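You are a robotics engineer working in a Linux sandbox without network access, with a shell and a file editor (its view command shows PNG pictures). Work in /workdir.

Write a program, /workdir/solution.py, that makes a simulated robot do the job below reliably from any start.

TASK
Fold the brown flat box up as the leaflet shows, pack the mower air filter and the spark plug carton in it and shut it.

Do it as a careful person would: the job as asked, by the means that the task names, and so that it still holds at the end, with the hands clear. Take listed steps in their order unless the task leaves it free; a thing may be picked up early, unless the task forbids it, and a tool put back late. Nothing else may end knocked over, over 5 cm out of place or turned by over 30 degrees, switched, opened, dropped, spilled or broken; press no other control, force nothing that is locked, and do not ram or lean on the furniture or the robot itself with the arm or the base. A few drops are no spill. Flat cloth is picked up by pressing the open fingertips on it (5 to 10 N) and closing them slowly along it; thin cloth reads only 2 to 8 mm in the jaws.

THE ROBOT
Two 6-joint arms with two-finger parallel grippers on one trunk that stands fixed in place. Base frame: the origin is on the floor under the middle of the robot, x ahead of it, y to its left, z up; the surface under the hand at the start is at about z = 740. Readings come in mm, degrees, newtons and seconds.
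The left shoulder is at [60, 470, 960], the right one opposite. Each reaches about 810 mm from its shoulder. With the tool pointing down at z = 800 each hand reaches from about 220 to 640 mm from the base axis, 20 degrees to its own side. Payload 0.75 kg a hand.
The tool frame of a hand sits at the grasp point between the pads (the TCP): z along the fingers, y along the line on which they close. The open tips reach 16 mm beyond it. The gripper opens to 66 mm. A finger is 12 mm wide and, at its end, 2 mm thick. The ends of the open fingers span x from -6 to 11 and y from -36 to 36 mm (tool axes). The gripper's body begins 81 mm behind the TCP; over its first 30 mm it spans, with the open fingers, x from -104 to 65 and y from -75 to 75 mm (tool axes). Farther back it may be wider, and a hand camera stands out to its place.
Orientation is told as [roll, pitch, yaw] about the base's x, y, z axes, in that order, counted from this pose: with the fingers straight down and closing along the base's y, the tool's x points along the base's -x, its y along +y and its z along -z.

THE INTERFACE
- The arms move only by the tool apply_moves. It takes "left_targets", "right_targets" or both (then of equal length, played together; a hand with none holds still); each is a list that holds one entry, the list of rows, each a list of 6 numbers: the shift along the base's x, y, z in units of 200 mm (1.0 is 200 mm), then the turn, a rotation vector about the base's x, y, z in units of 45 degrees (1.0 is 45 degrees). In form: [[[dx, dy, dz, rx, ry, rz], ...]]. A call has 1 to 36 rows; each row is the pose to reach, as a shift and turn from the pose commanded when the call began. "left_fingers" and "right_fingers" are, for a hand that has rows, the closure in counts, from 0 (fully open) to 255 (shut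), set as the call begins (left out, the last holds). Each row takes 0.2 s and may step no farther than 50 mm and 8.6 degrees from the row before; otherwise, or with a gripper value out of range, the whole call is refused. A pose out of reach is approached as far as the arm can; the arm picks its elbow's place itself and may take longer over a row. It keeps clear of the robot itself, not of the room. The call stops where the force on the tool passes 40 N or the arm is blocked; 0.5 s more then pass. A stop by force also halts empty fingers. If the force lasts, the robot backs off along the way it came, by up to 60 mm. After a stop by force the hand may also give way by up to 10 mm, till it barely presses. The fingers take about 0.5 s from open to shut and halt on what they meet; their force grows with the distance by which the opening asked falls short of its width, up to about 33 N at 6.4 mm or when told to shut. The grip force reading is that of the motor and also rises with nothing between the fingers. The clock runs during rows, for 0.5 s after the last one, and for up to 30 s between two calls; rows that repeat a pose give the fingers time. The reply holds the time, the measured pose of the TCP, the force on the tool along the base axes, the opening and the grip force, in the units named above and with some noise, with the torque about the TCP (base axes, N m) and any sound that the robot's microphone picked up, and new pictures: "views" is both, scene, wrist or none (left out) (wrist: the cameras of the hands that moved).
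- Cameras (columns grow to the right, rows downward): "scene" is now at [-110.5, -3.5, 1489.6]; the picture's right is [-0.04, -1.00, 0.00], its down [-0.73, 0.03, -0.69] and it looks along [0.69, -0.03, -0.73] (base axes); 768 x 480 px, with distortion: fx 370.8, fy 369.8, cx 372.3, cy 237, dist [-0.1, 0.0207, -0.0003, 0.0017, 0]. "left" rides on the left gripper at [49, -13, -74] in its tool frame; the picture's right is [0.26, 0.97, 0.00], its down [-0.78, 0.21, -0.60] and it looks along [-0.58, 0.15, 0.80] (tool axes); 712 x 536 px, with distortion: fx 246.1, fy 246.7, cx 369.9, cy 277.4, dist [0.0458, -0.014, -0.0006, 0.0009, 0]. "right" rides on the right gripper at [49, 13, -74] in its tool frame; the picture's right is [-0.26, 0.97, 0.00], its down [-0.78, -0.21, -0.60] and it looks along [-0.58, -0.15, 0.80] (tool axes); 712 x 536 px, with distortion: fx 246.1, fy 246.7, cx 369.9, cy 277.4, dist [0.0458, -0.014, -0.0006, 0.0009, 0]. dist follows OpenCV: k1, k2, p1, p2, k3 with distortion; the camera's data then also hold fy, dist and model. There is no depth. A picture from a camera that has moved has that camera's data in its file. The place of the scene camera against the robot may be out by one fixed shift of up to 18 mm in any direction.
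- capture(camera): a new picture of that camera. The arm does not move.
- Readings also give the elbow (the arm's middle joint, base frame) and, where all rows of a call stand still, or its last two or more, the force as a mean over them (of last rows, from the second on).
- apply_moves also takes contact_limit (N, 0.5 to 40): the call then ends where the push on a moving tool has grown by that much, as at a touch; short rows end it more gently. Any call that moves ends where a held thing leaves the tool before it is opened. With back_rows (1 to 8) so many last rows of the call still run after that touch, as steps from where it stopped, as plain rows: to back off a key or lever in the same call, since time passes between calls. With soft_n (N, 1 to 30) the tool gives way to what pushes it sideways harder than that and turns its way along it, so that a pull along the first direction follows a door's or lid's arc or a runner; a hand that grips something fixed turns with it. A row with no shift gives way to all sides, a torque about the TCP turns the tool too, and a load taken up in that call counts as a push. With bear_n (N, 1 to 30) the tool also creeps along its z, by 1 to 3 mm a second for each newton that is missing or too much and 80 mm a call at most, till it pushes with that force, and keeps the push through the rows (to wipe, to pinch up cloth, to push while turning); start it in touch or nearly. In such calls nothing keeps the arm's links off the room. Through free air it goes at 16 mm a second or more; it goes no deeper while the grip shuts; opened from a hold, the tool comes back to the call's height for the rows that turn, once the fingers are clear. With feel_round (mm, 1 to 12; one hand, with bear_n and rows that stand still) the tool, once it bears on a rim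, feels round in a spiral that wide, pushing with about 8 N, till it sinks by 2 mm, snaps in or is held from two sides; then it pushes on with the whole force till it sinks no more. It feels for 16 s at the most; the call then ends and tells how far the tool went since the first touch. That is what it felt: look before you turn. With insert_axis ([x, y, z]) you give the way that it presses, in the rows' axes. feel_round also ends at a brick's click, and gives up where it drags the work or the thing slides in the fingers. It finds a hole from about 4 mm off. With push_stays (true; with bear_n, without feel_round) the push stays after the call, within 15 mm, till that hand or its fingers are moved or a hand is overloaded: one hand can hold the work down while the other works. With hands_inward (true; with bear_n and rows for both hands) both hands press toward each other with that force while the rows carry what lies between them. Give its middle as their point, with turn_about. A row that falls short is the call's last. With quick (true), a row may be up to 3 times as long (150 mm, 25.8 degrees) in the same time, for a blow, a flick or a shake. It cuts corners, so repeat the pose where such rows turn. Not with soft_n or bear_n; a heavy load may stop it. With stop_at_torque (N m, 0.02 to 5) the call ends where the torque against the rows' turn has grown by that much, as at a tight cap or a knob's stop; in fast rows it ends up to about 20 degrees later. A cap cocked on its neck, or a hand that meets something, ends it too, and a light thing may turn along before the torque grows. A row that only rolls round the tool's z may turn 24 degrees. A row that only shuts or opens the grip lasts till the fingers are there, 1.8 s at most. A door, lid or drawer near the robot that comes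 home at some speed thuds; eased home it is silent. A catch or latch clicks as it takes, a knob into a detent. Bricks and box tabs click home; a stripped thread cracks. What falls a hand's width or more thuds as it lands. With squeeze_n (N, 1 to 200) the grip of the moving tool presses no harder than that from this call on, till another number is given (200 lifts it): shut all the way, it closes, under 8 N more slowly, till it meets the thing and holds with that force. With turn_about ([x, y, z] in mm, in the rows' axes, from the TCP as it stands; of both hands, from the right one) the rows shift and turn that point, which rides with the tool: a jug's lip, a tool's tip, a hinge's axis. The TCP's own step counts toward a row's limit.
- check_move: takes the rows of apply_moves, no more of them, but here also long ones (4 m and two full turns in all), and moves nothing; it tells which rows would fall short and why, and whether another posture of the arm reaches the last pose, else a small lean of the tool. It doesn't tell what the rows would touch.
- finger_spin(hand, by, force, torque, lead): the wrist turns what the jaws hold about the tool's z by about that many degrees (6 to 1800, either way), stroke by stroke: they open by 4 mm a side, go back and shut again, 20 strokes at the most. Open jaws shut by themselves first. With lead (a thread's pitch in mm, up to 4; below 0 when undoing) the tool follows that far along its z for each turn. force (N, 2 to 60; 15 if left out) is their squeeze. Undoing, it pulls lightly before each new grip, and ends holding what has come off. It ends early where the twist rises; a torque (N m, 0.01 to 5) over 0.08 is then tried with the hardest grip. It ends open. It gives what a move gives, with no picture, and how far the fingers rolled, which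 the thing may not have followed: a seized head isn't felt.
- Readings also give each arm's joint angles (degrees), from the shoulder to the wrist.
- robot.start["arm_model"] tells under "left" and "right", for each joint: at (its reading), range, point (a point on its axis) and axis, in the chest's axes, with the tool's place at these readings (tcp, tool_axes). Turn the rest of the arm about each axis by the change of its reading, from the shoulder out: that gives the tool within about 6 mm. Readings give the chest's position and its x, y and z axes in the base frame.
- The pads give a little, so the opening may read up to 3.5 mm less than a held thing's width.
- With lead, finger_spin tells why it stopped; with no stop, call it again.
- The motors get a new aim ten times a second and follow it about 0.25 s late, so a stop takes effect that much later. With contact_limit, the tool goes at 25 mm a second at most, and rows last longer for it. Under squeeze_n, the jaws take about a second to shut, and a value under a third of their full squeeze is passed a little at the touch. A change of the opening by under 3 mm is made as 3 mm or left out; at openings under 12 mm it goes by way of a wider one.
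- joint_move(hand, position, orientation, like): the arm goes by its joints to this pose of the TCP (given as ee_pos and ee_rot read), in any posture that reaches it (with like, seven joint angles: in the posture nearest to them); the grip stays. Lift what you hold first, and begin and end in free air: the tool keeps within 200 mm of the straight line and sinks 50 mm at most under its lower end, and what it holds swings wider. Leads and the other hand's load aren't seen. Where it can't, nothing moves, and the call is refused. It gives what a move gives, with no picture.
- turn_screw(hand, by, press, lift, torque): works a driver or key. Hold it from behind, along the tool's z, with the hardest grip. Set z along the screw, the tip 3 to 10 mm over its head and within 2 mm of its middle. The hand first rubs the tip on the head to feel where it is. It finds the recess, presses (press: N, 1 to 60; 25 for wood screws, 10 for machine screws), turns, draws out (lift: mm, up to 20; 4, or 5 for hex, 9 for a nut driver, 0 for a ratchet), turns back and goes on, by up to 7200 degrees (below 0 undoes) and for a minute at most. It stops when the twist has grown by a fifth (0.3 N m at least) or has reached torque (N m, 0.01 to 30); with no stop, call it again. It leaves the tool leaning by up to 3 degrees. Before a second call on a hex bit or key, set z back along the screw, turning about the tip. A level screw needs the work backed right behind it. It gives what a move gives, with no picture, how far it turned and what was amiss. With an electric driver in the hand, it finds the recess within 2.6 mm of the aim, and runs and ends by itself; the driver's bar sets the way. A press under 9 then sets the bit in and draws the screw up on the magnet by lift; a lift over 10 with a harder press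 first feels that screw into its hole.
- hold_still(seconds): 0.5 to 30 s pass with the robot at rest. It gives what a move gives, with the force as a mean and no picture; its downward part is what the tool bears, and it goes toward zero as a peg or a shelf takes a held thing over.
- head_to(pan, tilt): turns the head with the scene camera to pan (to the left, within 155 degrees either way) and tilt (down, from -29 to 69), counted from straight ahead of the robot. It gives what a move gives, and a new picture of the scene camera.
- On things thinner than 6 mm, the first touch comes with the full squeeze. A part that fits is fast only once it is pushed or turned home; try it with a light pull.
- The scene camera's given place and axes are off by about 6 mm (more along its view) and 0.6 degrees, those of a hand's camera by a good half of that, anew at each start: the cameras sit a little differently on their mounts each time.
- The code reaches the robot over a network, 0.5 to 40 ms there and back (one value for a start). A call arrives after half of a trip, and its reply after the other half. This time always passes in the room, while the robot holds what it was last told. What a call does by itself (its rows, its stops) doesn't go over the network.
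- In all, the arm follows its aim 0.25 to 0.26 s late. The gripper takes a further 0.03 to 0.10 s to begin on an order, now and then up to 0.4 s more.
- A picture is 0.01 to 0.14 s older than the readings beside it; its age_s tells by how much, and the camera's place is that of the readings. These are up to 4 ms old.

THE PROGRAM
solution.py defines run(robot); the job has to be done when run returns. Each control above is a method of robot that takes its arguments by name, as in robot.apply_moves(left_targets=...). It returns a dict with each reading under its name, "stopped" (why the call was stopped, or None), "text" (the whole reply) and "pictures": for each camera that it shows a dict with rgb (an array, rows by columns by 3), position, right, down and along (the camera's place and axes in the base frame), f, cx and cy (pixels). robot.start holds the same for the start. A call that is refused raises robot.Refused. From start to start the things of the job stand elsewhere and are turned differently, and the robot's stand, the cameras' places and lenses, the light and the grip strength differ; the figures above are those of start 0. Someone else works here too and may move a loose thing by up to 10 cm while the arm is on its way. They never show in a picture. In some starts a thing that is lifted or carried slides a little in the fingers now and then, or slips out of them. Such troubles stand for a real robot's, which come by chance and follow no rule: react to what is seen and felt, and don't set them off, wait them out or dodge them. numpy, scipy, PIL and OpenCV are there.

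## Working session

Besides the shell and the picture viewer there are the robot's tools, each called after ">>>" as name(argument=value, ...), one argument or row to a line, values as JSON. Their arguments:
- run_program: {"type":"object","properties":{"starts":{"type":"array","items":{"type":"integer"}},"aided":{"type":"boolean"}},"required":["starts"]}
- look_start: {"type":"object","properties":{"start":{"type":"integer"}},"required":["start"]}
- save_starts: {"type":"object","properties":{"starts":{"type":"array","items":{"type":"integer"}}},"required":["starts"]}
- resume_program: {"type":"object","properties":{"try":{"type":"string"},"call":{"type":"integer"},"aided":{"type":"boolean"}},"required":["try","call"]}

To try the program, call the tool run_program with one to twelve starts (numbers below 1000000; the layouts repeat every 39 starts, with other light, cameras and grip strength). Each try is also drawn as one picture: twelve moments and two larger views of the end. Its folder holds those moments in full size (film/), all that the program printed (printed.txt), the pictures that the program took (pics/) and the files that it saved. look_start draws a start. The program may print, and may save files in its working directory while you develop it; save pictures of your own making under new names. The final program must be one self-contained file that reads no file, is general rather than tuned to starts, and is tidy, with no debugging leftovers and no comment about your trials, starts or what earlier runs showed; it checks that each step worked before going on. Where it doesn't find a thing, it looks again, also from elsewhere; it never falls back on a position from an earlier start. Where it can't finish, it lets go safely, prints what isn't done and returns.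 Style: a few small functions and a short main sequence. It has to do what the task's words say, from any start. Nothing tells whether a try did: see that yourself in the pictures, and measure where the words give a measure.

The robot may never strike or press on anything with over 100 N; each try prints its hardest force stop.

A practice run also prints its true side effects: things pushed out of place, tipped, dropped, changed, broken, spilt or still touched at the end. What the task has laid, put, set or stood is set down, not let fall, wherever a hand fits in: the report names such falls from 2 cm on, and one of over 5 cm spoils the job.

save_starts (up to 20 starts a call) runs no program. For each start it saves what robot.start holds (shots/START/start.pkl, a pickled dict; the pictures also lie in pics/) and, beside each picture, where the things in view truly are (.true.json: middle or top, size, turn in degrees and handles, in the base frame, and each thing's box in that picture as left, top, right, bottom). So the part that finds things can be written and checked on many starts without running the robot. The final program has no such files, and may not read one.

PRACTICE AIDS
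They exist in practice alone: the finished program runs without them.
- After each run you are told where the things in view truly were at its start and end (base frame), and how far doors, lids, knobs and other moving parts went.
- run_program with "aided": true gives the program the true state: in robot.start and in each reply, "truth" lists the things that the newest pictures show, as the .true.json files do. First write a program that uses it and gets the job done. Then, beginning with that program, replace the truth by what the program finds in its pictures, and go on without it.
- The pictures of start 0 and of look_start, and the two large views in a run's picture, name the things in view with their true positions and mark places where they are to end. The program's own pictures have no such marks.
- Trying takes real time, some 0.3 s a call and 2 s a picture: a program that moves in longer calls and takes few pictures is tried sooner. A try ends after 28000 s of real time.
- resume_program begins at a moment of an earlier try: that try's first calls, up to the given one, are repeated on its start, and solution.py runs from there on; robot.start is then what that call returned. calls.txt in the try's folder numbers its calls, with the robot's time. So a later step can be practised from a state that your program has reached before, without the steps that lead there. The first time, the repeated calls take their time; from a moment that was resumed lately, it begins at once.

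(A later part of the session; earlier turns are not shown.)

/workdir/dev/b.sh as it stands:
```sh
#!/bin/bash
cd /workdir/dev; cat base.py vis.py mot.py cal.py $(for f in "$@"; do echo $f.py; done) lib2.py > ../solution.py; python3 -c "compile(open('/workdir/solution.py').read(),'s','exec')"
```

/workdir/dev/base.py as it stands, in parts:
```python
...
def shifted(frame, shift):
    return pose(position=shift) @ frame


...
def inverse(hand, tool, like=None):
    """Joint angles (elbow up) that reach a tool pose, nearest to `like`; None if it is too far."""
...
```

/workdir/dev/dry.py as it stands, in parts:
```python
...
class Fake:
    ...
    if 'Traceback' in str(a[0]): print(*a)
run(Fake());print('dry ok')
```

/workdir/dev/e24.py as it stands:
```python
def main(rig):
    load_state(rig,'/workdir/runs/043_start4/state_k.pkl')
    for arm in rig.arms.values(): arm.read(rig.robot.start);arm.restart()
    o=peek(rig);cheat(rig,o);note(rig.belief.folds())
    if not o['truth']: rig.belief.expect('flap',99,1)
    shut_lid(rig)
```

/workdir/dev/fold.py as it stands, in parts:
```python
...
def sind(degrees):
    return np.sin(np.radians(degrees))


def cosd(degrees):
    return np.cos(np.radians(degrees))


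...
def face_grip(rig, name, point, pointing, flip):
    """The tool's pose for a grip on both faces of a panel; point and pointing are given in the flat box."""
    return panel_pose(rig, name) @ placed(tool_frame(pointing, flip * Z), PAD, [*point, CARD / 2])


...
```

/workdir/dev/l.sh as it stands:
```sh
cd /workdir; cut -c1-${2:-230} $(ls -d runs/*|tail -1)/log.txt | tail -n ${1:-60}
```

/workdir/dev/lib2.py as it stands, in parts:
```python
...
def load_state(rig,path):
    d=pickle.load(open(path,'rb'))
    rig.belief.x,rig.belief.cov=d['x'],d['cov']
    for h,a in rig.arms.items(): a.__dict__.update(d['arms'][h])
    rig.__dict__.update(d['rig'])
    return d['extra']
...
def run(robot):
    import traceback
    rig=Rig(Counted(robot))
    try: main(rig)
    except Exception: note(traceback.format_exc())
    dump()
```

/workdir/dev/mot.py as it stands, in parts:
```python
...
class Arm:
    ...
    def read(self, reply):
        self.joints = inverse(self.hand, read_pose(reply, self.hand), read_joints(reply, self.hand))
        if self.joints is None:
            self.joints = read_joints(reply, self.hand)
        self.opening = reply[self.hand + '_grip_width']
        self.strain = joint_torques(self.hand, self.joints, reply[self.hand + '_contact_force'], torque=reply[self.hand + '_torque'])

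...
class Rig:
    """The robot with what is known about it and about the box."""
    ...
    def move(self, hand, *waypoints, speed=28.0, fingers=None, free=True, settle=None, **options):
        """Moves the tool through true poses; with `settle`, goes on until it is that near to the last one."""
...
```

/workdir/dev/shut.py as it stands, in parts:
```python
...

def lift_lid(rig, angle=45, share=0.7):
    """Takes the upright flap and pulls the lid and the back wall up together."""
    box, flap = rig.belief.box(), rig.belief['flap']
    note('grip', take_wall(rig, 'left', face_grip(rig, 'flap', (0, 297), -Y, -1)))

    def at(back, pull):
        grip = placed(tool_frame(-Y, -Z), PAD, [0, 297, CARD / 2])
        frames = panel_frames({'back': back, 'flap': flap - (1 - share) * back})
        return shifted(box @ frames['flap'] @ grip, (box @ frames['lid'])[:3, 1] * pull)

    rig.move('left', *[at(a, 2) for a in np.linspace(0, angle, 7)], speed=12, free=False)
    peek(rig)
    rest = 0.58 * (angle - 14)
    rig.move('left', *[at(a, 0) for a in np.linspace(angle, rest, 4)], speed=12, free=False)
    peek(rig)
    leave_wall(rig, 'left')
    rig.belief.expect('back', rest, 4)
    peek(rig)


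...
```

```bash
cd /workdir; dev/l.sh 250 220 | grep -v "P 7 F\|cheat" | head -40
```

```text
PEEK 0  1074.5 [432.0, 61.0, 742.0] 0 t0 rim=81.4 inner=97.6 flap=99.5 side+=88.8 back ear+=88.5 wing+=101.4 side-=88.8 back ear-=89.1 wing-=89.3
{'front': np.float64(89.5), 'rim': np.float64(81.4), 'inner': np.float64(97.6), 'back': np.float64(-0.0), 'lid': np.float64(0.0), 'flap': np.float64(99.5), 'side+': np.float64(88.8), 'front ear+': np.float64(89.600568003
r tips [-79.5 -37.9  58.1] [-105.1  -37.8   57.4] z [  1.4  32.2 -47.4] err [0.3 1.4 0.2] P 0 F [1. 1. 3.] w 25.6 0.0 t 1080.1 
r tips [-79.6 -21.2  33.5] [-105.2  -21.2   33. ] z [  0.9  33.  -46.8] err [-0.3  0.7  0. ] P 0 F [-6. -6.  2.] w 25.6 0.0 t 1083.5 
r tips [-89.9 -20.9  33.5] [-91.9 -20.9  33.5] z [  1.   33.1 -46.8] err [1.2 1.  0.3] P 0 F [-2. -3.  2.] w 2.0 29.7 t 1084.4 
grip True
l tips [  6.1 264.3  49.6] [  6.1 289.6  53.5] z [  1.5   8.9 -56.6] err [1.9 0.8 7.2] P 0 F [-1.  1.  1.] w 25.6 0.0 t 1086.7 
l tips [  3.3 268.5  13.6] [  3.3 293.8  17.7] z [ -0.    9.3 -56.5] err [-0.5 -0.1  0.9] P 0 F [ 2. -1.  3.] w 25.6 0.1 t 1088.2 
l tips [  3.3 279.7  14.5] [  3.3 281.7  14.9] z [  0.3   9.3 -56.5] err [-0.6 -0.5 -0.1] P 0 F [-0. -2.  2.] w 2.0 30.0 t 1089.2 
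grip True
l tips [  8.5 215.7 153.1] [  8.5 217.2 154.4] z [  1.   38.  -42.9] err [ 4.4 -0.5 -2.3] P 0 F [-7.  7. -1.] w 2.0 30.1 t 1093.2 
PEEK 1  1093.2 [436.0, 61.0, 743.0] -1 t1 front=89.5 back=34.6 lid=11.5 flap=84.8
l tips [  5.9 267.   75.3] [  5.9 268.8  76.1] z [  0.4  21.9 -53. ] err [ 2.  -0.8 -0.7] P 0 F [ 7. -4. -2.] w 2.0 30.0 t 1096.1 
PEEK 2  1096.1 [436.0, 62.0, 742.0] 0 t0 back=15.3 lid=2.4 flap=94.3
l tips [  5.9 257.2  71.5] [  6.  279.3  80.5] z [  0.5  21.7 -53. ] err [ 2.  -0.3 -0.4] P 0 F [ 7. -5. -3.] w 23.9 0.1 t 1097.2 
l tips [  7.8 256.2 105.9] [  8.1 278.3 115. ] z [  0.4  21.7 -53. ] err [ 4.  -1.3  0.4] P 0 F [ 8. -5. -1.] w 23.9 0.1 t 1099.0 
PEEK 3  1099.0 [436.0, 62.0, 742.0] 0 t0 back=8.0 lid=-1.1
l tips [  5.2 217.7  84.4] [  2.6 263.9  38.1] z [  0.1 -40.6 -40.5] err [ 0.1 -0.2  0.2] P 0 F [1. 2. 3.] w 65.5 0.3 t 1104.1 
l tips [  5.4 164.8 149. ] [  4.8 211.3 102.9] z [ -0.  -40.3 -40.7] err [ 1.3 -1.1 -2.8] P 0 F [-1. -0. -5.] w 65.5 0.0 t 1107.2 
PEEK 4  1107.2 [436.0, 62.0, 741.0] 0 t0 back=5.8 flap=99.6
l tips [  6.7  29.7 219.6] [  6.1  76.4 173.7] z [  0.2 -40.2 -40.8] err [ 2.6 -0.6 -5.4] P 0 F [-6.  4.  0.] w 65.5 0.1 t 1111.2 
PEEK 5  1111.2 [436.0, 62.0, 741.0] 0 t0 
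l tips [  4.4 -43.4 192. ] [  4.2   3.7 146.4] z [  0.3 -39.9 -41.1] err [ 0.4 -0.6 -7.5] P 0 F [-6.  4.  0.] w 65.5 0.1 t 1114.3 
PEEK 6  1114.3 [436.0, 62.0, 741.0] 0 t0 
l tips [  4.3 -59.2 177.4] [  4.1 -12.  131.9] z [  0.4 -39.8 -41.3] err [ 0.3  0.3 -7.3] P 0 F [-6.  5.  0.] w 65.5 0.0 t 1116.1 
PEEK 7  1116.1 [436.0, 62.0, 741.0] 0 t0 
l tips [  3.8 -69.7 165.4] [  3.6 -22.6 119.9] z [  0.3 -39.8 -41.2] err [-0.2 -0.1 -7.4] P 0 F [-6.  6.  1.] w 65.5 0.1 t 1117.6 
PEEK 8  1117.6 [436.0, 62.0, 741.0] 0 t0 
l tips [  3.8 -77.3 154.4] [  3.6 -30.1 109. ] z [  0.3 -39.8 -41.2] err [-0.2 -0.2 -7.2] P 0 F [-6.  6.  2.] w 65.5 0.1 t 1119.2 
PEEK 9  1119.2 [436.0, 62.0, 741.0] 0 t0 
STATE m calls 29 clock 1119.2
r tips [-76.3 -20.5  33. ] [-100.2  -20.5   32.5] z [  1.1  32.9 -46.9] err [ 3.9  1.4 -0.4] P 0 F [-0. -1.  2.] w 23.9 0.1 t 1120.3 
r tips [ -77.4 -151.3  123.6] [-101.2 -151.2  123.1] z [  1.   32.9 -46.9] err [2.9 0.6 0.2] P 0 F [ 5.  5. -3.] w 23.9 0.0 t 1122.8 
PEEK 10  1122.8 [436.0, 62.0, 741.0] 0 t0 
l tips [  3.8 -81.6 143.8] [  3.8 -34.5  98.2] z [  0.5 -39.8 -41.2] err [-0.2 -0.1 -6.1] P 0 F [-3.  4.  2.] w 65.5 0.1 t 1124.3 
PEEK 11  1124.3 [436.0, 62.0, 741.0] 0 t0 
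l tips [  2.8 -85.6 130.5] [  2.7 -38.4  85.2] z [  0.3 -39.7 -41.3] err [-1.1  0.9 -6.7] P 0 F [-5.  5.  2.] w 65.5 0.0 t 1125.9 
PEEK 12  1125.9 [436.0, 62.0, 741.0] 0 t0 
l tips [  3.  -89.6 117.5] [  2.9 -42.4  72.1] z [  0.3 -39.7 -41.3] err [-0.9  0.5 -6.9] P 0 F [-5.  5.  2.] w 65.5 0.1 t 1127.4 
PEEK 13  1127.4 [436.0, 62.0, 741.0] 0 t0 
```

```bash
cd /workdir; sed -i 's/def lift_lid(rig, angle=45, share=0.7)/def lift_lid(rig, angle=75, share=0.55)/; s/rest = 0.58 \* (angle - 14)/rest = 0.58 * (angle - 14) - 10/' dev/shut.py; dev/b.sh h2 fold front shut e24; python3 dev/dry.py; cat dev/shut.py | sed -n 1,60p
```

```text
Traceback: limit [ 47.3  49.8  44.4 -32.7 121.   42. ] [ 48.4  54.3  36.1 -35.1 125.9  39.5] [436.6 180.7 953.9]
Traceback (most recent call last):
  File "<string>", line 1104, in run
  File "<string>", line 1054, in main
  File "<string>", line 1026, in shut_lid
  File "<string>", line 1007, in lift_lid
  File "<string>", line 648, in move
Trouble: the left arm cannot follow its path

dry ok


def lid_point(back, lid, inset):
    """Where (box frame) a fingertip that leans by 45 degrees is when it reaches `inset` under the lid's end."""
    slope = max(45, back + lid)
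    return apply(panel_frames({'back': back, 'lid': lid})['lid'], [0, 283.5, 0]) - inset * np.array([0, cosd(slope), sind(slope)])


def lift_lid(rig, angle=75, share=0.55):
    """Takes the upright flap and pulls the lid and the back wall up together."""
    box, flap = rig.belief.box(), rig.belief['flap']
    note('grip', take_wall(rig, 'left', face_grip(rig, 'flap', (0, 297), -Y, -1)))

    def at(back, pull):
        grip = placed(tool_frame(-Y, -Z), PAD, [0, 297, CARD / 2])
        frames = panel_frames({'back': back, 'flap': flap - (1 - share) * back})
        return shifted(box @ frames['flap'] @ grip, (box @ frames['lid'])[:3, 1] * pull)

    rig.move('left', *[at(a, 2) for a in np.linspace(0, angle, 7)], speed=12, free=False)
    peek(rig)
    rest = 0.58 * (angle - 14) - 10
    rig.move('left', *[at(a, 0) for a in np.linspace(angle, rest, 4)], speed=12, free=False)
    peek(rig)
    leave_wall(rig, 'left')
    rig.belief.expect('back', rest, 4)
    peek(rig)


def shut_lid(rig):
    box = rig.C = rig.belief.box()
    lid0 = 0

    def at(point, lean=45):
        return box @ placed(tool_frame([0, -sind(lean), -cosd(lean)], Y), PAD + Y * 33, point)

    grip = face_grip(rig, 'side-', (-121, -25), [cosd(35), sind(35), 0], -1)
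    note('grip', take_wall(rig, 'right', grip))
    lift_lid(rig)
    back = rig.belief['back']
    rig.swing('left', raised(at(lid_point(back, 0, -25) + Y * 15), TABLE + 160), at(lid_point(back, 0, -25) + Y * 15), at(lid_point(back, 0, 35) + Y * 15), fingers=66)
    rig.move('left', *[at(lid_point(a, lid0, 35)) for a in (back, 30, 40)], speed=10, free=False)
    peek(rig)
    rig.move('left', *[at(lid_point(a, lid0, 35 - (a - 40) / 5)) for a in (50, 60, 70, 80, 92)], speed=12, free=False)
    peek(rig)
    for lid in (35, 45, 52, 58):
        rig.move('left', at(lid_point(92, lid, 25)), speed=8, free=False)
        peek(rig)
    save_state(rig, 'm')
    rig.move('right', grip, fingers=24, free=False)
    rig.move('right', shifted(grip, -grip[:3, 2] * 45), shifted(grip, [0, -130, 90]), free=False)
    peek(rig, 'right')
    for lid in (66, 72, 78, 84, 90):
        rig.move('left', at(lid_point(90, lid, 25)), speed=6, free=False)
        peek(rig)
    rig.move('left', at(lid_point(90, 90, 25)), **bearing(12))
    peek(rig)
    lift_off(rig, 'left', 60)
    peek(rig)
    rig.robot.hold_still(seconds=5)
    peek(rig, 'right')
```

```bash
cd /workdir; sed -i 's/def lift_lid(rig, angle=75, share=0.55)/def lift_lid(rig, angle=68, share=0.5)/' dev/shut.py; dev/b.sh h2 fold front shut e24; python3 dev/dry.py
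```

```text
dry ok
```

>>> resume_program(
  try="runs/043_start4",
  call=566,
  aided=true,
)

```text
start 4: the program ran to its end; ended at 1142 s after 48 calls; force stops 0; side effects: spares box lid is still touched; picture: runs/047_start4/film.png
truly, at the start (base frame, mm): brown flat box middle [303.0, 89.0, 741.0], turned 20.0 degrees; mower air filter middle [387.0, -162.0, 750.0], turned -9.0 degrees; brown flat box inside top [302.0, 91.0, 743.0], turned 20.0 degrees; spark plug carton middle [323.0, -303.0, 751.0], turned -81.0 degrees; brown flat box right side middle [412.0, 129.0, 741.0], turned to 0.0 degrees (shut 90.0, open 0.0); brown flat box front wall middle [340.0, -11.0, 741.0], turned to -0.0 degrees (shut 90.0, open 0.0); brown flat box wall top middle [349.0, -37.0, 741.0], turned to -0.0 degrees (shut 90.0, open 0.0); brown flat box right front ear middle [449.0, 28.0, 741.0], turned to -0.0 degrees (shut 90.0, open 0.0); brown flat box back wall middle [266.0, 189.0, 741.0], turned to -0.0 degrees (shut 90.0, open 0.0); brown flat box inner wall middle [359.0, -62.0, 741.0], turned to -0.0 degrees (shut 90.0, open 0.0); brown flat box left side middle [194.0, 49.0, 741.0], turned to 0.0 degrees (shut 90.0, open 0.0); brown flat box right back ear middle [375.0, 228.0, 741.0], turned to 0.0 degrees (shut 90.0, open 0.0); brown flat box left front ear middle [231.0, -52.0, 741.0], turned to -0.0 degrees (shut 90.0, open 0.0); leaflet middle [635.0, 157.0, 873.0], turned -86.0 degrees; brown flat box lid middle [231.0, 284.0, 741.0], turned to -0.0 degrees (shut 90.0, open 0.0); brown flat box right lid wing middle [330.0, 323.0, 741.0], turned to 0.0 degrees (shut 90.0, open 0.0)
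truly, at the end (base frame, mm): brown flat box middle [442.0, 31.0, 742.0], turned -5.0 degrees; mower air filter middle [387.0, -162.0, 750.0], turned -9.0 degrees; brown flat box inside top [442.0, 32.0, 743.0], turned -5.0 degrees; spark plug carton middle [323.0, -303.0, 751.0], turned -81.0 degrees; brown flat box lid flap middle [436.0, -38.0, 856.0], turned to 40.9 degrees (shut 90.0, open 0.0); brown flat box lid middle [444.0, 49.0, 825.0], turned to 68.5 degrees (shut 90.0, open 0.0); brown flat box wall top middle [435.0, -48.0, 791.0], turned to 81.5 degrees (shut 90.0, open 0.0); brown flat box right lid wing middle [526.0, 30.0, 811.0], turned to 101.4 degrees (shut 90.0, open 0.0); brown flat box left lid wing middle [356.0, 45.0, 810.0], turned to 89.3 degrees (shut 90.0, open 0.0); brown flat box inner wall middle [435.0, -44.0, 767.0], turned to 97.6 degrees (shut 90.0, open 0.0); brown flat box front wall middle [435.0, -51.0, 766.0], turned to 89.5 degrees (shut 90.0, open 0.0); brown flat box left side middle [350.0, 39.0, 766.0], turned to 89.0 degrees (shut 90.0, open 0.0); brown flat box right side middle [534.0, 22.0, 766.0], turned to 89.0 degrees (shut 90.0, open 0.0); brown flat box back wall middle [450.0, 114.0, 766.0], turned to 84.2 degrees (shut 90.0, open 0.0); brown flat box left back ear middle [385.0, 115.0, 766.0], turned to 89.5 degrees (shut 90.0, open 0.0); brown flat box right back ear middle [513.0, 103.0, 766.0], turned to 89.1 degrees (shut 90.0, open 0.0)
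truly, parts that move: brown flat box right side turns from 90 (shut) to 0 (open) degrees: 0 at the start, 0 to 89 on the way, 89 at the end; brown flat box front wall turns from 90 (shut) to 0 (open) degrees: -0 at the start, -0 to 89.5 on the way, 89.5 at the end; brown flat box wall top turns from 90 (shut) to 0 (open) degrees: -0 at the start, -0 to 81.5 on the way, 81.5 at the end; brown flat box right front ear turns from 90 (shut) to 0 (open) degrees: -0 at the start, -0 to -0 on the way, -0 at the end; brown flat box back wall turns from 90 (shut) to 0 (open) degrees: -0 at the start, -0 to 90.6 on the way, 84.2 at the end; brown flat box inner wall turns from 90 (shut) to 0 (open) degrees: -0 at the start, -0 to 97.6 on the way, 97.6 at the end; brown flat box left side turns from 90 (shut) to 0 (open) degrees: 0 at the start, 0 to 89 on the way, 89 at the end; brown flat box right back ear turns from 90 (shut) to 0 (open) degrees: 0 at the start, 0 to 91.5 on the way, 89.1 at the end
```

```bash
cd /workdir; dev/l.sh 250 190 | grep -v "P 7 F\|cheat" | tail -42
```

```text
l tips [  3.5 268.8  13.8] [  3.6 294.   18. ] z [  0.6   9.3 -56.5] err [-0.4  0.2  1.1] P 0 F [ 1. -2.  2.] w 25.6 0.1 t 1088.2 
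l tips [  0.9 279.8  12.7] [  0.9 282.   13. ] z [ -0.1   9.4 -56.5] err [-2.9 -0.4 -2. ] P 0 F [-6. -0.  2.] w 2.3 29.4 t 1089.2 
grip True
l tips [  9.4 145.6 197.9] [  9.5 147.1 199.3] z [  0.8  40.  -41.1] err [ 5.4 -2.4 -2. ] P 0 F [-10.  10.  -2.] w 2.0 30.2 t 1094.5 
PEEK 1  1094.5 [437.0, 59.0, 743.0] -1 t1 front=89.5 back=58.5 lid=11.2 flap=63.9
l tips [  5.8 262.2  84.9] [  5.9 264.1  85.6] z [  0.   19.7 -53.8] err [ 2.  -1.9 -2.4] P 0 F [ 6. -6. -3.] w 2.0 30.2 t 1098.6 
PEEK 2  1098.6 [437.0, 60.0, 742.0] 0 t0 back=21.3 lid=-0.1 flap=88.8
l tips [  6.  252.4  81.3] [  6.1 274.8  89.5] z [  0.   19.7 -53.8] err [ 2.2 -1.4 -2.2] P 0 F [ 3. -1. -3.] w 23.9 0.0 t 1099.8 
l tips [  8.5 252.8 105.6] [  8.6 275.2 113.8] z [  0.2  19.7 -53.8] err [ 4.7 -1.  -0.3] P 0 F [ 7. -4. -2.] w 23.9 0.0 t 1101.5 
PEEK 3  1101.5 [437.0, 61.0, 741.0] 0 t0 back=20.8
l tips [  4.3 211.5  94.2] [  1.8 257.5  47.7] z [ -0.5 -40.8 -40.2] err [-0.6 -2.6 -1.3] P 0 F [-0. -0.  2.] w 65.5 0.0 t 1106.5 
l tips [  6.2 166.  152.1] [  6.1 212.3 105.8] z [  0.4 -40.5 -40.5] err [2.2 0.1 0.2] P 0 F [-2.  0. -4.] w 65.5 0.1 t 1109.2 
PEEK 4  1109.2 [437.0, 61.0, 742.0] 0 t0 back=36.4 lid=2.9
l tips [  9.1  31.5 222.4] [  8.8  78.  176.3] z [  0.6 -40.3 -40.7] err [ 5.   1.2 -2.8] P 0 F [-6.  5.  1.] w 65.5 0.5 t 1113.1 
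PEEK 5  1113.1 [437.0, 61.0, 741.0] 0 t0 back=84.3 lid=8.8 back ear+=89.1
l tips [  9.6 -40.2 195.9] [  9.4   6.6 149.8] z [  0.7 -40.2 -40.8] err [ 5.5  2.5 -4. ] P 0 F [-6.  6. -0.] w 65.7 1.0 t 1116.3 
PEEK 6  1116.3 [439.0, 58.0, 742.0] -1 t0 back=90.5 lid=35.3 flap=92.0 back ear+=90.1 back ear-=90.4
l tips [  8.9 -56.9 182.1] [  8.8 -10.  136. ] z [  0.8 -40.2 -40.8] err [ 4.8  2.6 -3.1] P 0 F [-5.  6.  1.] w 65.7 0.5 t 1118.0 
PEEK 7  1118.0 [439.0, 58.0, 741.0] -1 t0 lid=45.7
l tips [ 13.3 -63.6 179.7] [ 13.4 -17.  133. ] z [  1.6 -40.5 -40.5] err [9.1 5.9 6.1] P 0 F [-10.  17.  11.] w 65.9 0.9 t 1119.5 
PEEK 8  1119.5 [444.0, 54.0, 741.0] -2 t0 lid=47.6
l tips [ 17.6 -67.6 179.6] [ 17.5 -21.6 132.7] z [  2.2 -40.8 -40.1] err [13.1  9.2 16.9] P 0 F [-14.  24.  19.] w 65.7 0.2 t 1121.1 
PEEK 9  1121.1 [448.0, 49.0, 741.0] -3 t0 flap=93.3 back ear+=91.4 back ear-=91.7
STATE m calls 29 clock 1121.1
r tips [-69.6 -30.8  22.7] [-93.4 -29.3  23. ] z [  1.4  32.1 -47.5] err [ 10.5  -8.  -10.2] P 0 F [ 3. -4. -5.] w 23.9 0.1 t 1122.2 
r tips [ -78.5 -151.2  121.9] [-102.4 -151.   121.4] z [  1.2  32.9 -46.9] err [ 1.6  0.8 -1.5] P 0 F [ 5.  5. -3.] w 23.9 0.0 t 1124.8 
PEEK 10  1124.8 [443.0, 45.0, 741.0] -6 t0 lid=55.6 flap=48.8
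l tips [  7.6 -81.6 149.8] [  7.6 -35.3 103.7] z [  1.  -40.4 -40.6] err [ 3.5 -0.3 -0.5] P 0 F [-5.  4.  2.] w 65.3 0.0 t 1126.3 
PEEK 11  1126.3 [443.0, 45.0, 741.0] -6 t0 lid=62.8
l tips [  6.3 -86.1 136.7] [  6.3 -39.7  90.7] z [  0.8 -40.3 -40.7] err [ 2.3  0.2 -1.1] P 0 F [-6.  5.  3.] w 65.3 0.1 t 1127.8 
PEEK 12  1127.8 [443.0, 45.0, 741.0] -6 t0 lid=70.1
l tips [  5.9 -89.8 124.1] [  5.9 -43.4  78.2] z [  0.7 -40.3 -40.7] err [ 1.9  0.  -0.7] P 0 F [-5.  4.  2.] w 65.3 0.1 t 1129.4 
PEEK 13  1129.4 [443.0, 45.0, 741.0] -6 t0 lid=76.9
l tips [  5.9 -92.1 110.7] [  6.  -45.6  64.9] z [  0.7 -40.3 -40.8] err [ 2.   0.  -0.8] P 0 F [-5.  4.  3.] w 65.3 0.1 t 1130.9 
PEEK 14  1130.9 [443.0, 45.0, 741.0] -6 t0 lid=84.1
l tips [  7.8 -94.2 105.6] [  7.9 -48.5  59.3] z [  1.1 -40.8 -40.2] err [ 3.7 -1.4  7. ] P 0 F [-6.  7.  9.] w 65.0 0.0 t 1132.5 
PEEK 15  1132.5 [445.0, 43.0, 741.0] -6 t0 lid=86.8 flap=25.6
l tips [  8.1 -93.3 102.4] [  8.4 -48.8  57.3] z [  1.2 -40.8 -40.2] err [ 4.1 -1.1  4.4] P 12 F [ 2. -1. 16.] w 63.4 0.1 t 1133.8 
PEEK 16  1133.8 [445.0, 42.0, 741.0] -6 t0 lid=88.0 flap=8.8 back ear+=91.1
l tips [  6.  -93.2 149.5] [  5.9 -46.5 103.5] z [  0.8 -40.2 -40.8] err [ 1.9 -0.1 -8.8] P 0 F [-1. -0. -4.] w 65.5 0.0 t 1136.1 
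PEEK 17  1136.1 [442.0, 31.0, 742.0] -5 t0 back=84.4 lid=69.5 flap=40.9 back ear+=89.2 back ear-=89.5
PEEK 18  1136.1 [442.0, 31.0, 742.0] -5 t0 lid=68.5
```

```bash
cd /workdir
python3 - <<'E'
s=open('/workdir/dev/shut.py').read()
s=s.replace("grip = face_grip(rig, 'side-', (-121, -25), [cosd(35), sind(35), 0], -1)","grip = face_grip(rig, 'front', (-45, -116), [sind(40), cosd(40), 0], FL)")
s=s.replace("""    rig.move('right', shifted(grip, -grip[:3, 2] * 45), shifted(grip, [0, -130, 90]), free=False)
""","""    rig.move('right', shifted(grip, -grip[:3, 2] * 32), shifted(grip, [-25, -90, 30]), free=False)
""")
s=s.replace("for lid in (66, 72, 78, 84, 90):","for lid in (64, 70, 74, 78, 84, 90):")
open('/workdir/dev/shut.py','w').write(s+'\nFL=1\n')
E
dev/b.sh h2 fold front shut e24; python3 - <<'E'
exec(open('/workdir/dev/dry.py').read().replace("run(Fake());print('dry ok')",""))
rig=Rig(Fake());load_state(rig,'/workdir/runs/043_start4/state_k.pkl')
for fl in (1,-1):
    g=face_grip(rig, 'front', (-45, -116), [sind(40), cosd(40), 0], fl);print(fl,g[:3].round(2),inverse('right',g))
E
```

```text
1 [[ -0.8   0.    0.6 379.4]
 [  0.    1.    0.  -24.1]
 [ -0.6   0.   -0.8 790.7]] [ 66.8  44.2  85.  -53.8  46.9 104.2]
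-1 [[  0.8  -0.    0.6 373.6]
 [ -0.   -1.    0.  -24. ]
 [  0.6  -0.   -0.8 785.8]] [ 67.4  44.5  85.7 -54.4  46.8 -74.4]
```

>>> resume_program(
  try="runs/043_start4",
  call=566,
  aided=true,
)

```text
start 4: the program ran to its end; ended at 1144 s after 50 calls; force stops 0; side effects: spares box lid is still touched; picture: runs/048_start4/film.png
truly, at the start (base frame, mm): brown flat box middle [303.0, 89.0, 741.0], turned 20.0 degrees; mower air filter middle [387.0, -162.0, 750.0], turned -9.0 degrees; brown flat box inside top [302.0, 91.0, 743.0], turned 20.0 degrees; spark plug carton middle [323.0, -303.0, 751.0], turned -81.0 degrees; brown flat box right side middle [412.0, 129.0, 741.0], turned to 0.0 degrees (shut 90.0, open 0.0); brown flat box front wall middle [340.0, -11.0, 741.0], turned to -0.0 degrees (shut 90.0, open 0.0); brown flat box wall top middle [349.0, -37.0, 741.0], turned to -0.0 degrees (shut 90.0, open 0.0); brown flat box right front ear middle [449.0, 28.0, 741.0], turned to -0.0 degrees (shut 90.0, open 0.0); brown flat box back wall middle [266.0, 189.0, 741.0], turned to -0.0 degrees (shut 90.0, open 0.0); brown flat box inner wall middle [359.0, -62.0, 741.0], turned to -0.0 degrees (shut 90.0, open 0.0); brown flat box left side middle [194.0, 49.0, 741.0], turned to 0.0 degrees (shut 90.0, open 0.0); brown flat box right back ear middle [375.0, 228.0, 741.0], turned to 0.0 degrees (shut 90.0, open 0.0); brown flat box left front ear middle [231.0, -52.0, 741.0], turned to -0.0 degrees (shut 90.0, open 0.0); leaflet middle [635.0, 157.0, 873.0], turned -86.0 degrees; brown flat box lid middle [231.0, 284.0, 741.0], turned to -0.0 degrees (shut 90.0, open 0.0); brown flat box right lid wing middle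 [330.0, 323.0, 741.0], turned to 0.0 degrees (shut 90.0, open 0.0)
truly, at the end (base frame, mm): brown flat box middle [399.0, -98.0, 742.0], turned -25.0 degrees; mower air filter middle [368.0, -205.0, 750.0], turned -25.0 degrees; brown flat box inside top [400.0, -97.0, 743.0], turned -25.0 degrees; spark plug carton middle [323.0, -303.0, 751.0], turned -81.0 degrees; brown flat box lid middle [434.0, -22.0, 864.0], turned to 28.0 degrees (shut 90.0, open 0.0); brown flat box lid flap middle [420.0, -52.0, 936.0], turned to 89.5 degrees (shut 90.0, open 0.0); brown flat box left side middle [315.0, -59.0, 766.0], turned to 88.6 degrees (shut 90.0, open 0.0); brown flat box left lid wing middle [343.0, 0.0, 864.0], turned to 75.9 degrees (shut 90.0, open 0.0); brown flat box left back ear middle [373.0, -1.0, 767.0], turned to 91.8 degrees (shut 90.0, open 0.0); brown flat box back wall middle [437.0, -17.0, 765.0], turned to 71.8 degrees (shut 90.0, open 0.0); brown flat box right lid wing middle [502.0, -75.0, 864.0], turned to 101.3 degrees (shut 90.0, open 0.0); brown flat box wall top middle [366.0, -169.0, 791.0], turned to 81.2 degrees (shut 90.0, open 0.0); brown flat box inner wall middle [367.0, -166.0, 767.0], turned to 97.9 degrees (shut 90.0, open 0.0); brown flat box front wall middle [364.0, -172.0, 766.0], turned to 89.5 degrees (shut 90.0, open 0.0); brown flat box right back ear middle [490.0, -54.0, 767.0], turned to 89.4 degrees (shut 90.0, open 0.0); brown flat box right side middle [482.0, -137.0, 766.0], turned to 88.9 degrees (shut 90.0, open 0.0)
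truly, parts that move: brown flat box right side turns from 90 (shut) to 0 (open) degrees: 0 at the start, 0 to 88.9 on the way, 88.9 at the end; brown flat box front wall turns from 90 (shut) to 0 (open) degrees: -0 at the start, -0 to 90.2 on the way, 89.5 at the end; brown flat box wall top turns from 90 (shut) to 0 (open) degrees: -0 at the start, -0 to 81.6 on the way, 81.2 at the end; brown flat box right front ear turns from 90 (shut) to 0 (open) degrees: -0 at the start, -0 to -0 on the way, -0 at the end; brown flat box back wall turns from 90 (shut) to 0 (open) degrees: -0 at the start, -0.4 to 90.7 on the way, 71.8 at the end; brown flat box inner wall turns from 90 (shut) to 0 (open) degrees: -0 at the start, -0 to 99.2 on the way, 97.9 at the end; brown flat box left side turns from 90 (shut) to 0 (open) degrees: 0 at the start, 0 to 88.9 on the way, 88.6 at the end; brown flat box right back ear turns from 90 (shut) to 0 (open) degrees: 0 at the start, 0 to 92.7 on the way, 89.4 at the end
```

```bash
cd /workdir; dev/l.sh 250 190 | grep -v "P 7 F\|cheat" | tail -50
```

```text
r tips [-63.9 -91.   61.1] [-64.5 -65.4  61.5] z [ 36.3   1.5 -44.3] err [-2.7  3.5 -0. ] P 0 F [-0. -4.  2.] w 25.6 0.0 t 1079.5 
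r tips [-42.1 -94.1  38.5] [-42.  -68.5  38.7] z [ 36.8   0.3 -43.9] err [0.1 0.5 0.2] P 0 F [-2. -4.  3.] w 25.6 0.0 t 1082.2 
r tips [-41.6 -85.3  38.3] [-41.6 -76.7  38.4] z [ 36.8   0.4 -43.9] err [ 0.5  0.8 -0.1] P 0 F [-3. -6.  3.] w 8.6 22.2 t 1084.0 
grip False
l tips [  6.2 263.1  49.5] [  6.4 288.9  53.6] z [  1.5   8.9 -56.6] err [ 2.1 -0.1  7.2] P 0 F [-2.  1. -0.] w 26.1 0.0 t 1086.3 
l tips [  4.1 268.8  12.8] [  4.  294.6  17. ] z [  0.2   9.2 -56.6] err [0.2 0.5 0.1] P 0 F [-3.  0.  3.] w 26.1 0.0 t 1089.2 
l tips [  3.8 279.7  13.6] [  3.8 281.7  13.9] z [  0.2   9.2 -56.6] err [-0.  -0.5 -1. ] P 0 F [-6.  2.  2.] w 2.0 29.9 t 1090.6 
grip True
l tips [ 11.1 147.9 197.9] [ 11.1 149.3 199.3] z [  1.1  40.2 -40.8] err [ 7.  -0.3 -2.1] P 0 F [-10.  10.  -1.] w 2.0 30.0 t 1096.0 
PEEK 1  1096.0 [435.0, 62.0, 743.0] -1 t1 front=89.6 inner=99.0 back=56.8 lid=13.1 flap=64.1
l tips [  6.1 263.8  85.1] [  6.1 265.6  85.8] z [  0.3  20.1 -53.6] err [ 2.3 -0.4 -2.2] P 0 F [ 7. -4. -2.] w 2.0 30.2 t 1100.1 
PEEK 2  1100.1 [434.0, 62.0, 742.0] 0 t0 back=20.8 lid=0.3 flap=89.5
l tips [  6.3 254.6  81.4] [  6.4 277.   89.7] z [  0.3  20.  -53.7] err [ 2.5  0.7 -2.1] P 0 F [ 7. -5. -2.] w 23.9 0.0 t 1101.2 
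l tips [  7.6 253.1 106. ] [  7.7 275.5 114.4] z [  0.2  20.  -53.7] err [ 3.8 -0.8  0.2] P 0 F [ 6. -4. -0.] w 23.9 0.1 t 1103.0 
PEEK 3  1103.0 [434.0, 62.0, 742.0] 0 t0 back=19.8 lid=-0.1
l tips [  2.6 212.6  93.3] [ -0.3 258.7  46.8] z [ -0.4 -40.7 -40.3] err [-2.6 -1.4 -2.2] P 0 F [-2.  2.  3.] w 65.5 0.0 t 1107.9 
l tips [  4.6 166.6 149.2] [  4.  213.1 103. ] z [  0.3 -40.4 -40.7] err [ 0.4  0.7 -2.6] P 0 F [-2.  0. -5.] w 65.5 0.1 t 1110.6 
PEEK 4  1110.6 [434.0, 62.0, 742.0] 0 t0 back=35.5 lid=3.2
l tips [  8.2  31.4 219.9] [  7.7  78.5 174. ] z [  0.4 -40.  -41. ] err [ 4.   1.3 -5.1] P 0 F [-6.  4. -0.] w 65.7 0.3 t 1114.6 
PEEK 5  1114.6 [434.0, 62.0, 744.0] 0 t2 front=90.1 back=83.1 lid=9.2 back ear+=89.0
l tips [ 18.2 -33.  200.8] [ 18.2  14.1 154.7] z [  2.  -40.  -40.9] err [13.8  9.8  0.9] P 0 F [-4. 14.  8.] w 65.9 0.8 t 1117.7 
PEEK 6  1117.7 [443.0, 56.0, 745.0] -4 t3 back=90.5 lid=28.3 back ear+=90.1 back ear-=90.1 wing-=83.1
l tips [ 26.3 -45.6 201.2] [ 26.6   0.1 154.7] z [  3.7 -40.8 -40. ] err [21.6 13.4 15.6] P 0 F [-2. 17. 16.] w 65.2 0.0 t 1119.5 
PEEK 7  1119.5 [451.0, 51.0, 748.0] -9 t4 front=89.7 lid=31.5 wing-=71.5
l tips [ 29.9 -54.3 200.9] [ 30.8  -9.3 154. ] z [  4.5 -41.3 -39.4] err [25.3 14.7 26.9] P 0 F [-4. 21. 22.] w 65.0 0.1 t 1121.0 
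PEEK 8  1121.0 [455.0, 48.0, 750.0] -12 t6 lid=33.9 wing-=65.2
l tips [ 33.4 -60.3 200.5] [ 34.7 -16.  153.2] z [  5.2 -41.8 -38.9] err [28.8 15.8 37.3] P 0 F [-6. 25. 27.] w 64.8 0.0 t 1122.5 
PEEK 9  1122.5 [459.0, 46.0, 751.0] -14 t6 lid=35.6 back ear+=91.0 back ear-=91.2 wing-=62.8
STATE m calls 29 clock 1122.5
r tips [-41.9 -96.9  30.4] [-42.4 -72.2  29.8] z [ 36.7  -0.3 -44. ] err [-0.  -2.5 -8.3] P 0 F [-3. -3. -0.] w 24.7 3.1 t 1123.9 
stopped stopped in row 4 (right hand): the held thing left the tool; the commanded pose is now the measured one
r tips [ -64.1 -140.2   63.5] [ -64.1 -116.4   63.9] z [ 36.8   0.5 -44. ] err [0. 0. 0.] P 0 F [-0. -2. -1.] w 23.8 0.1 t 1125.7 
PEEK 10  1125.7 [431.0, 10.0, 741.0] -26 t0 inner=97.9 lid=41.2 back ear+=92.7 front ear-=89.7 wing-=71.8
l tips [ 12.7 -79.  168.5] [ 13.6 -33.3 121.6] z [  2.2 -41.1 -39.9] err [ 8.7  0.2 13.6] P 0 F [-3.  3.  2.] w 65.5 0.0 t 1127.0 
PEEK 11  1127.0 [431.0, 7.0, 741.0] -26 t0 lid=40.3
l tips [ 14.2 -83.5 164.5] [ 14.8 -38.7 117.4] z [  2.5 -41.5 -39.5] err [10.   0.8 21.6] P 0 F [-7.  7.  9.] w 65.0 0.1 t 1128.5 
PEEK 12  1128.5 [431.0, 1.0, 741.0] -26 t0 lid=41.5
l tips [ 16.  -86.8 163.3] [ 16.7 -42.7 116.1] z [  3.  -41.8 -39. ] err [11.8  0.  28.7] P 0 F [-6.  8. 13.] w 64.6 0.1 t 1129.9 
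PEEK 13  1129.9 [432.0, -3.0, 741.0] -26 t0 wing-=72.3
l tips [ 17.9 -89.7 162.1] [ 18.7 -46.3 114.6] z [  3.3 -42.3 -38.5] err [13.6 -0.8 35.9] P 0 F [-6. 10. 16.] w 64.3 0.1 t 1131.2 
PEEK 14  1131.2 [433.0, -8.0, 741.0] -26 t0 
l tips [ 20.2 -92.4 160. ] [ 21.3 -50.  112.2] z [  3.8 -42.8 -38. ] err [15.9 -1.6 46.7] P 0 F [-8. 11. 21.] w 63.9 0.2 t 1132.8 
PEEK 15  1132.8 [435.0, -13.0, 741.0] -26 t0 side-=88.4 wing-=72.7
l tips [ 19.6 -95.2 137.9] [ 20.8 -52.1  90.3] z [  3.7 -42.5 -38.3] err [15.4 -3.2 38.2] P 0 F [-3.  7. 17.] w 64.3 0.0 t 1134.3 
PEEK 16  1134.3 [428.0, -35.0, 741.0] -25 t0 back ear-=92.9
l tips [ 19.2 -89.6 130.1] [ 20.9 -45.3  83.6] z [  3.7 -41.5 -39.4] err [15.2  2.6 31.2] P 12 F [ 6. -1. 14.] w 64.3 0.0 t 1135.7 
PEEK 17  1135.7 [428.0, -35.0, 741.0] -25 t0 
l tips [ 12.7 -93.1 175.7] [ 13.  -47.1 129.1] z [  2.  -40.7 -40.2] err [ 8.5 -0.2 17. ] P 0 F [-1.  2. -5.] w 65.5 0.0 t 1138.0 
PEEK 18  1138.0 [399.0, -98.0, 741.0] -25 t0 back=71.8 lid=28.0 back ear+=89.4 back ear-=91.8 wing-=75.9
PEEK 19  1138.0 [399.0, -98.0, 742.0] -25 t0 
```

```bash
cd /workdir; cat dev/v.py; python3 - <<'E'
import pickle,cv2,numpy as np
L=pickle.load(open('/workdir/runs/048_start4/log.pkl','rb'))
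ims=[cv2.resize(L[i]['reply']['pictures']['scene']['rgb'][60:300,220:480],None,fx=2.5,fy=2.5,interpolation=cv2.INTER_CUBIC) for i in (5,6,7,9)]
cv2.imwrite('/workdir/tmp/v.png',np.vstack([np.hstack(ims[:2]),np.hstack(ims[2:])])[...,::-1])
E
```

```text
# v.py [run] idx...  : pictures of LOG entries with belief overlay (prefix r = raw)
from dbg import *
import glob
a=sys.argv[1:]
run=sorted(glob.glob('runs/*'))[-1]
if a[0].startswith('runs'): run=a.pop(0)
L=pickle.load(open(run+'/log.pkl','rb'))
ims=[]
for k in a:
    e=L[int(k.lstrip('r'))];b=Belief();b.x,b.cov=e['after'];o=e['reply'];c=e['camera'];v=View(o['pictures'][c])
    C=inv(b.box())@b.camera(c,v,o);sc=2 if c=='scene' else 1
    im=cv2.resize(np.clip(v.rgb[...,::-1],0,255).astype(np.uint8),None,fx=sc,fy=sc,interpolation=cv2.INTER_CUBIC) if k[0]=='r' else overlay(v,C,b.folds(),sc)
    if c=='scene':
        u,w=(v.pixels(apply(inv(C),[0,50,30]))*sc).astype(int);u=np.clip(u-356,0,im.shape[1]-712);w=np.clip(w-300,0,im.shape[0]-536);im=im[w:w+536,u:u+712].copy()
    cv2.putText(im,k,(5,25),0,0.8,(0,0,255),2);ims.append(im)
sheet(ims,cols=int(os.environ.get('C',min(len(ims),3))),sc=float(os.environ.get('S',0.75 if len(ims)>2 else 1)))
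```

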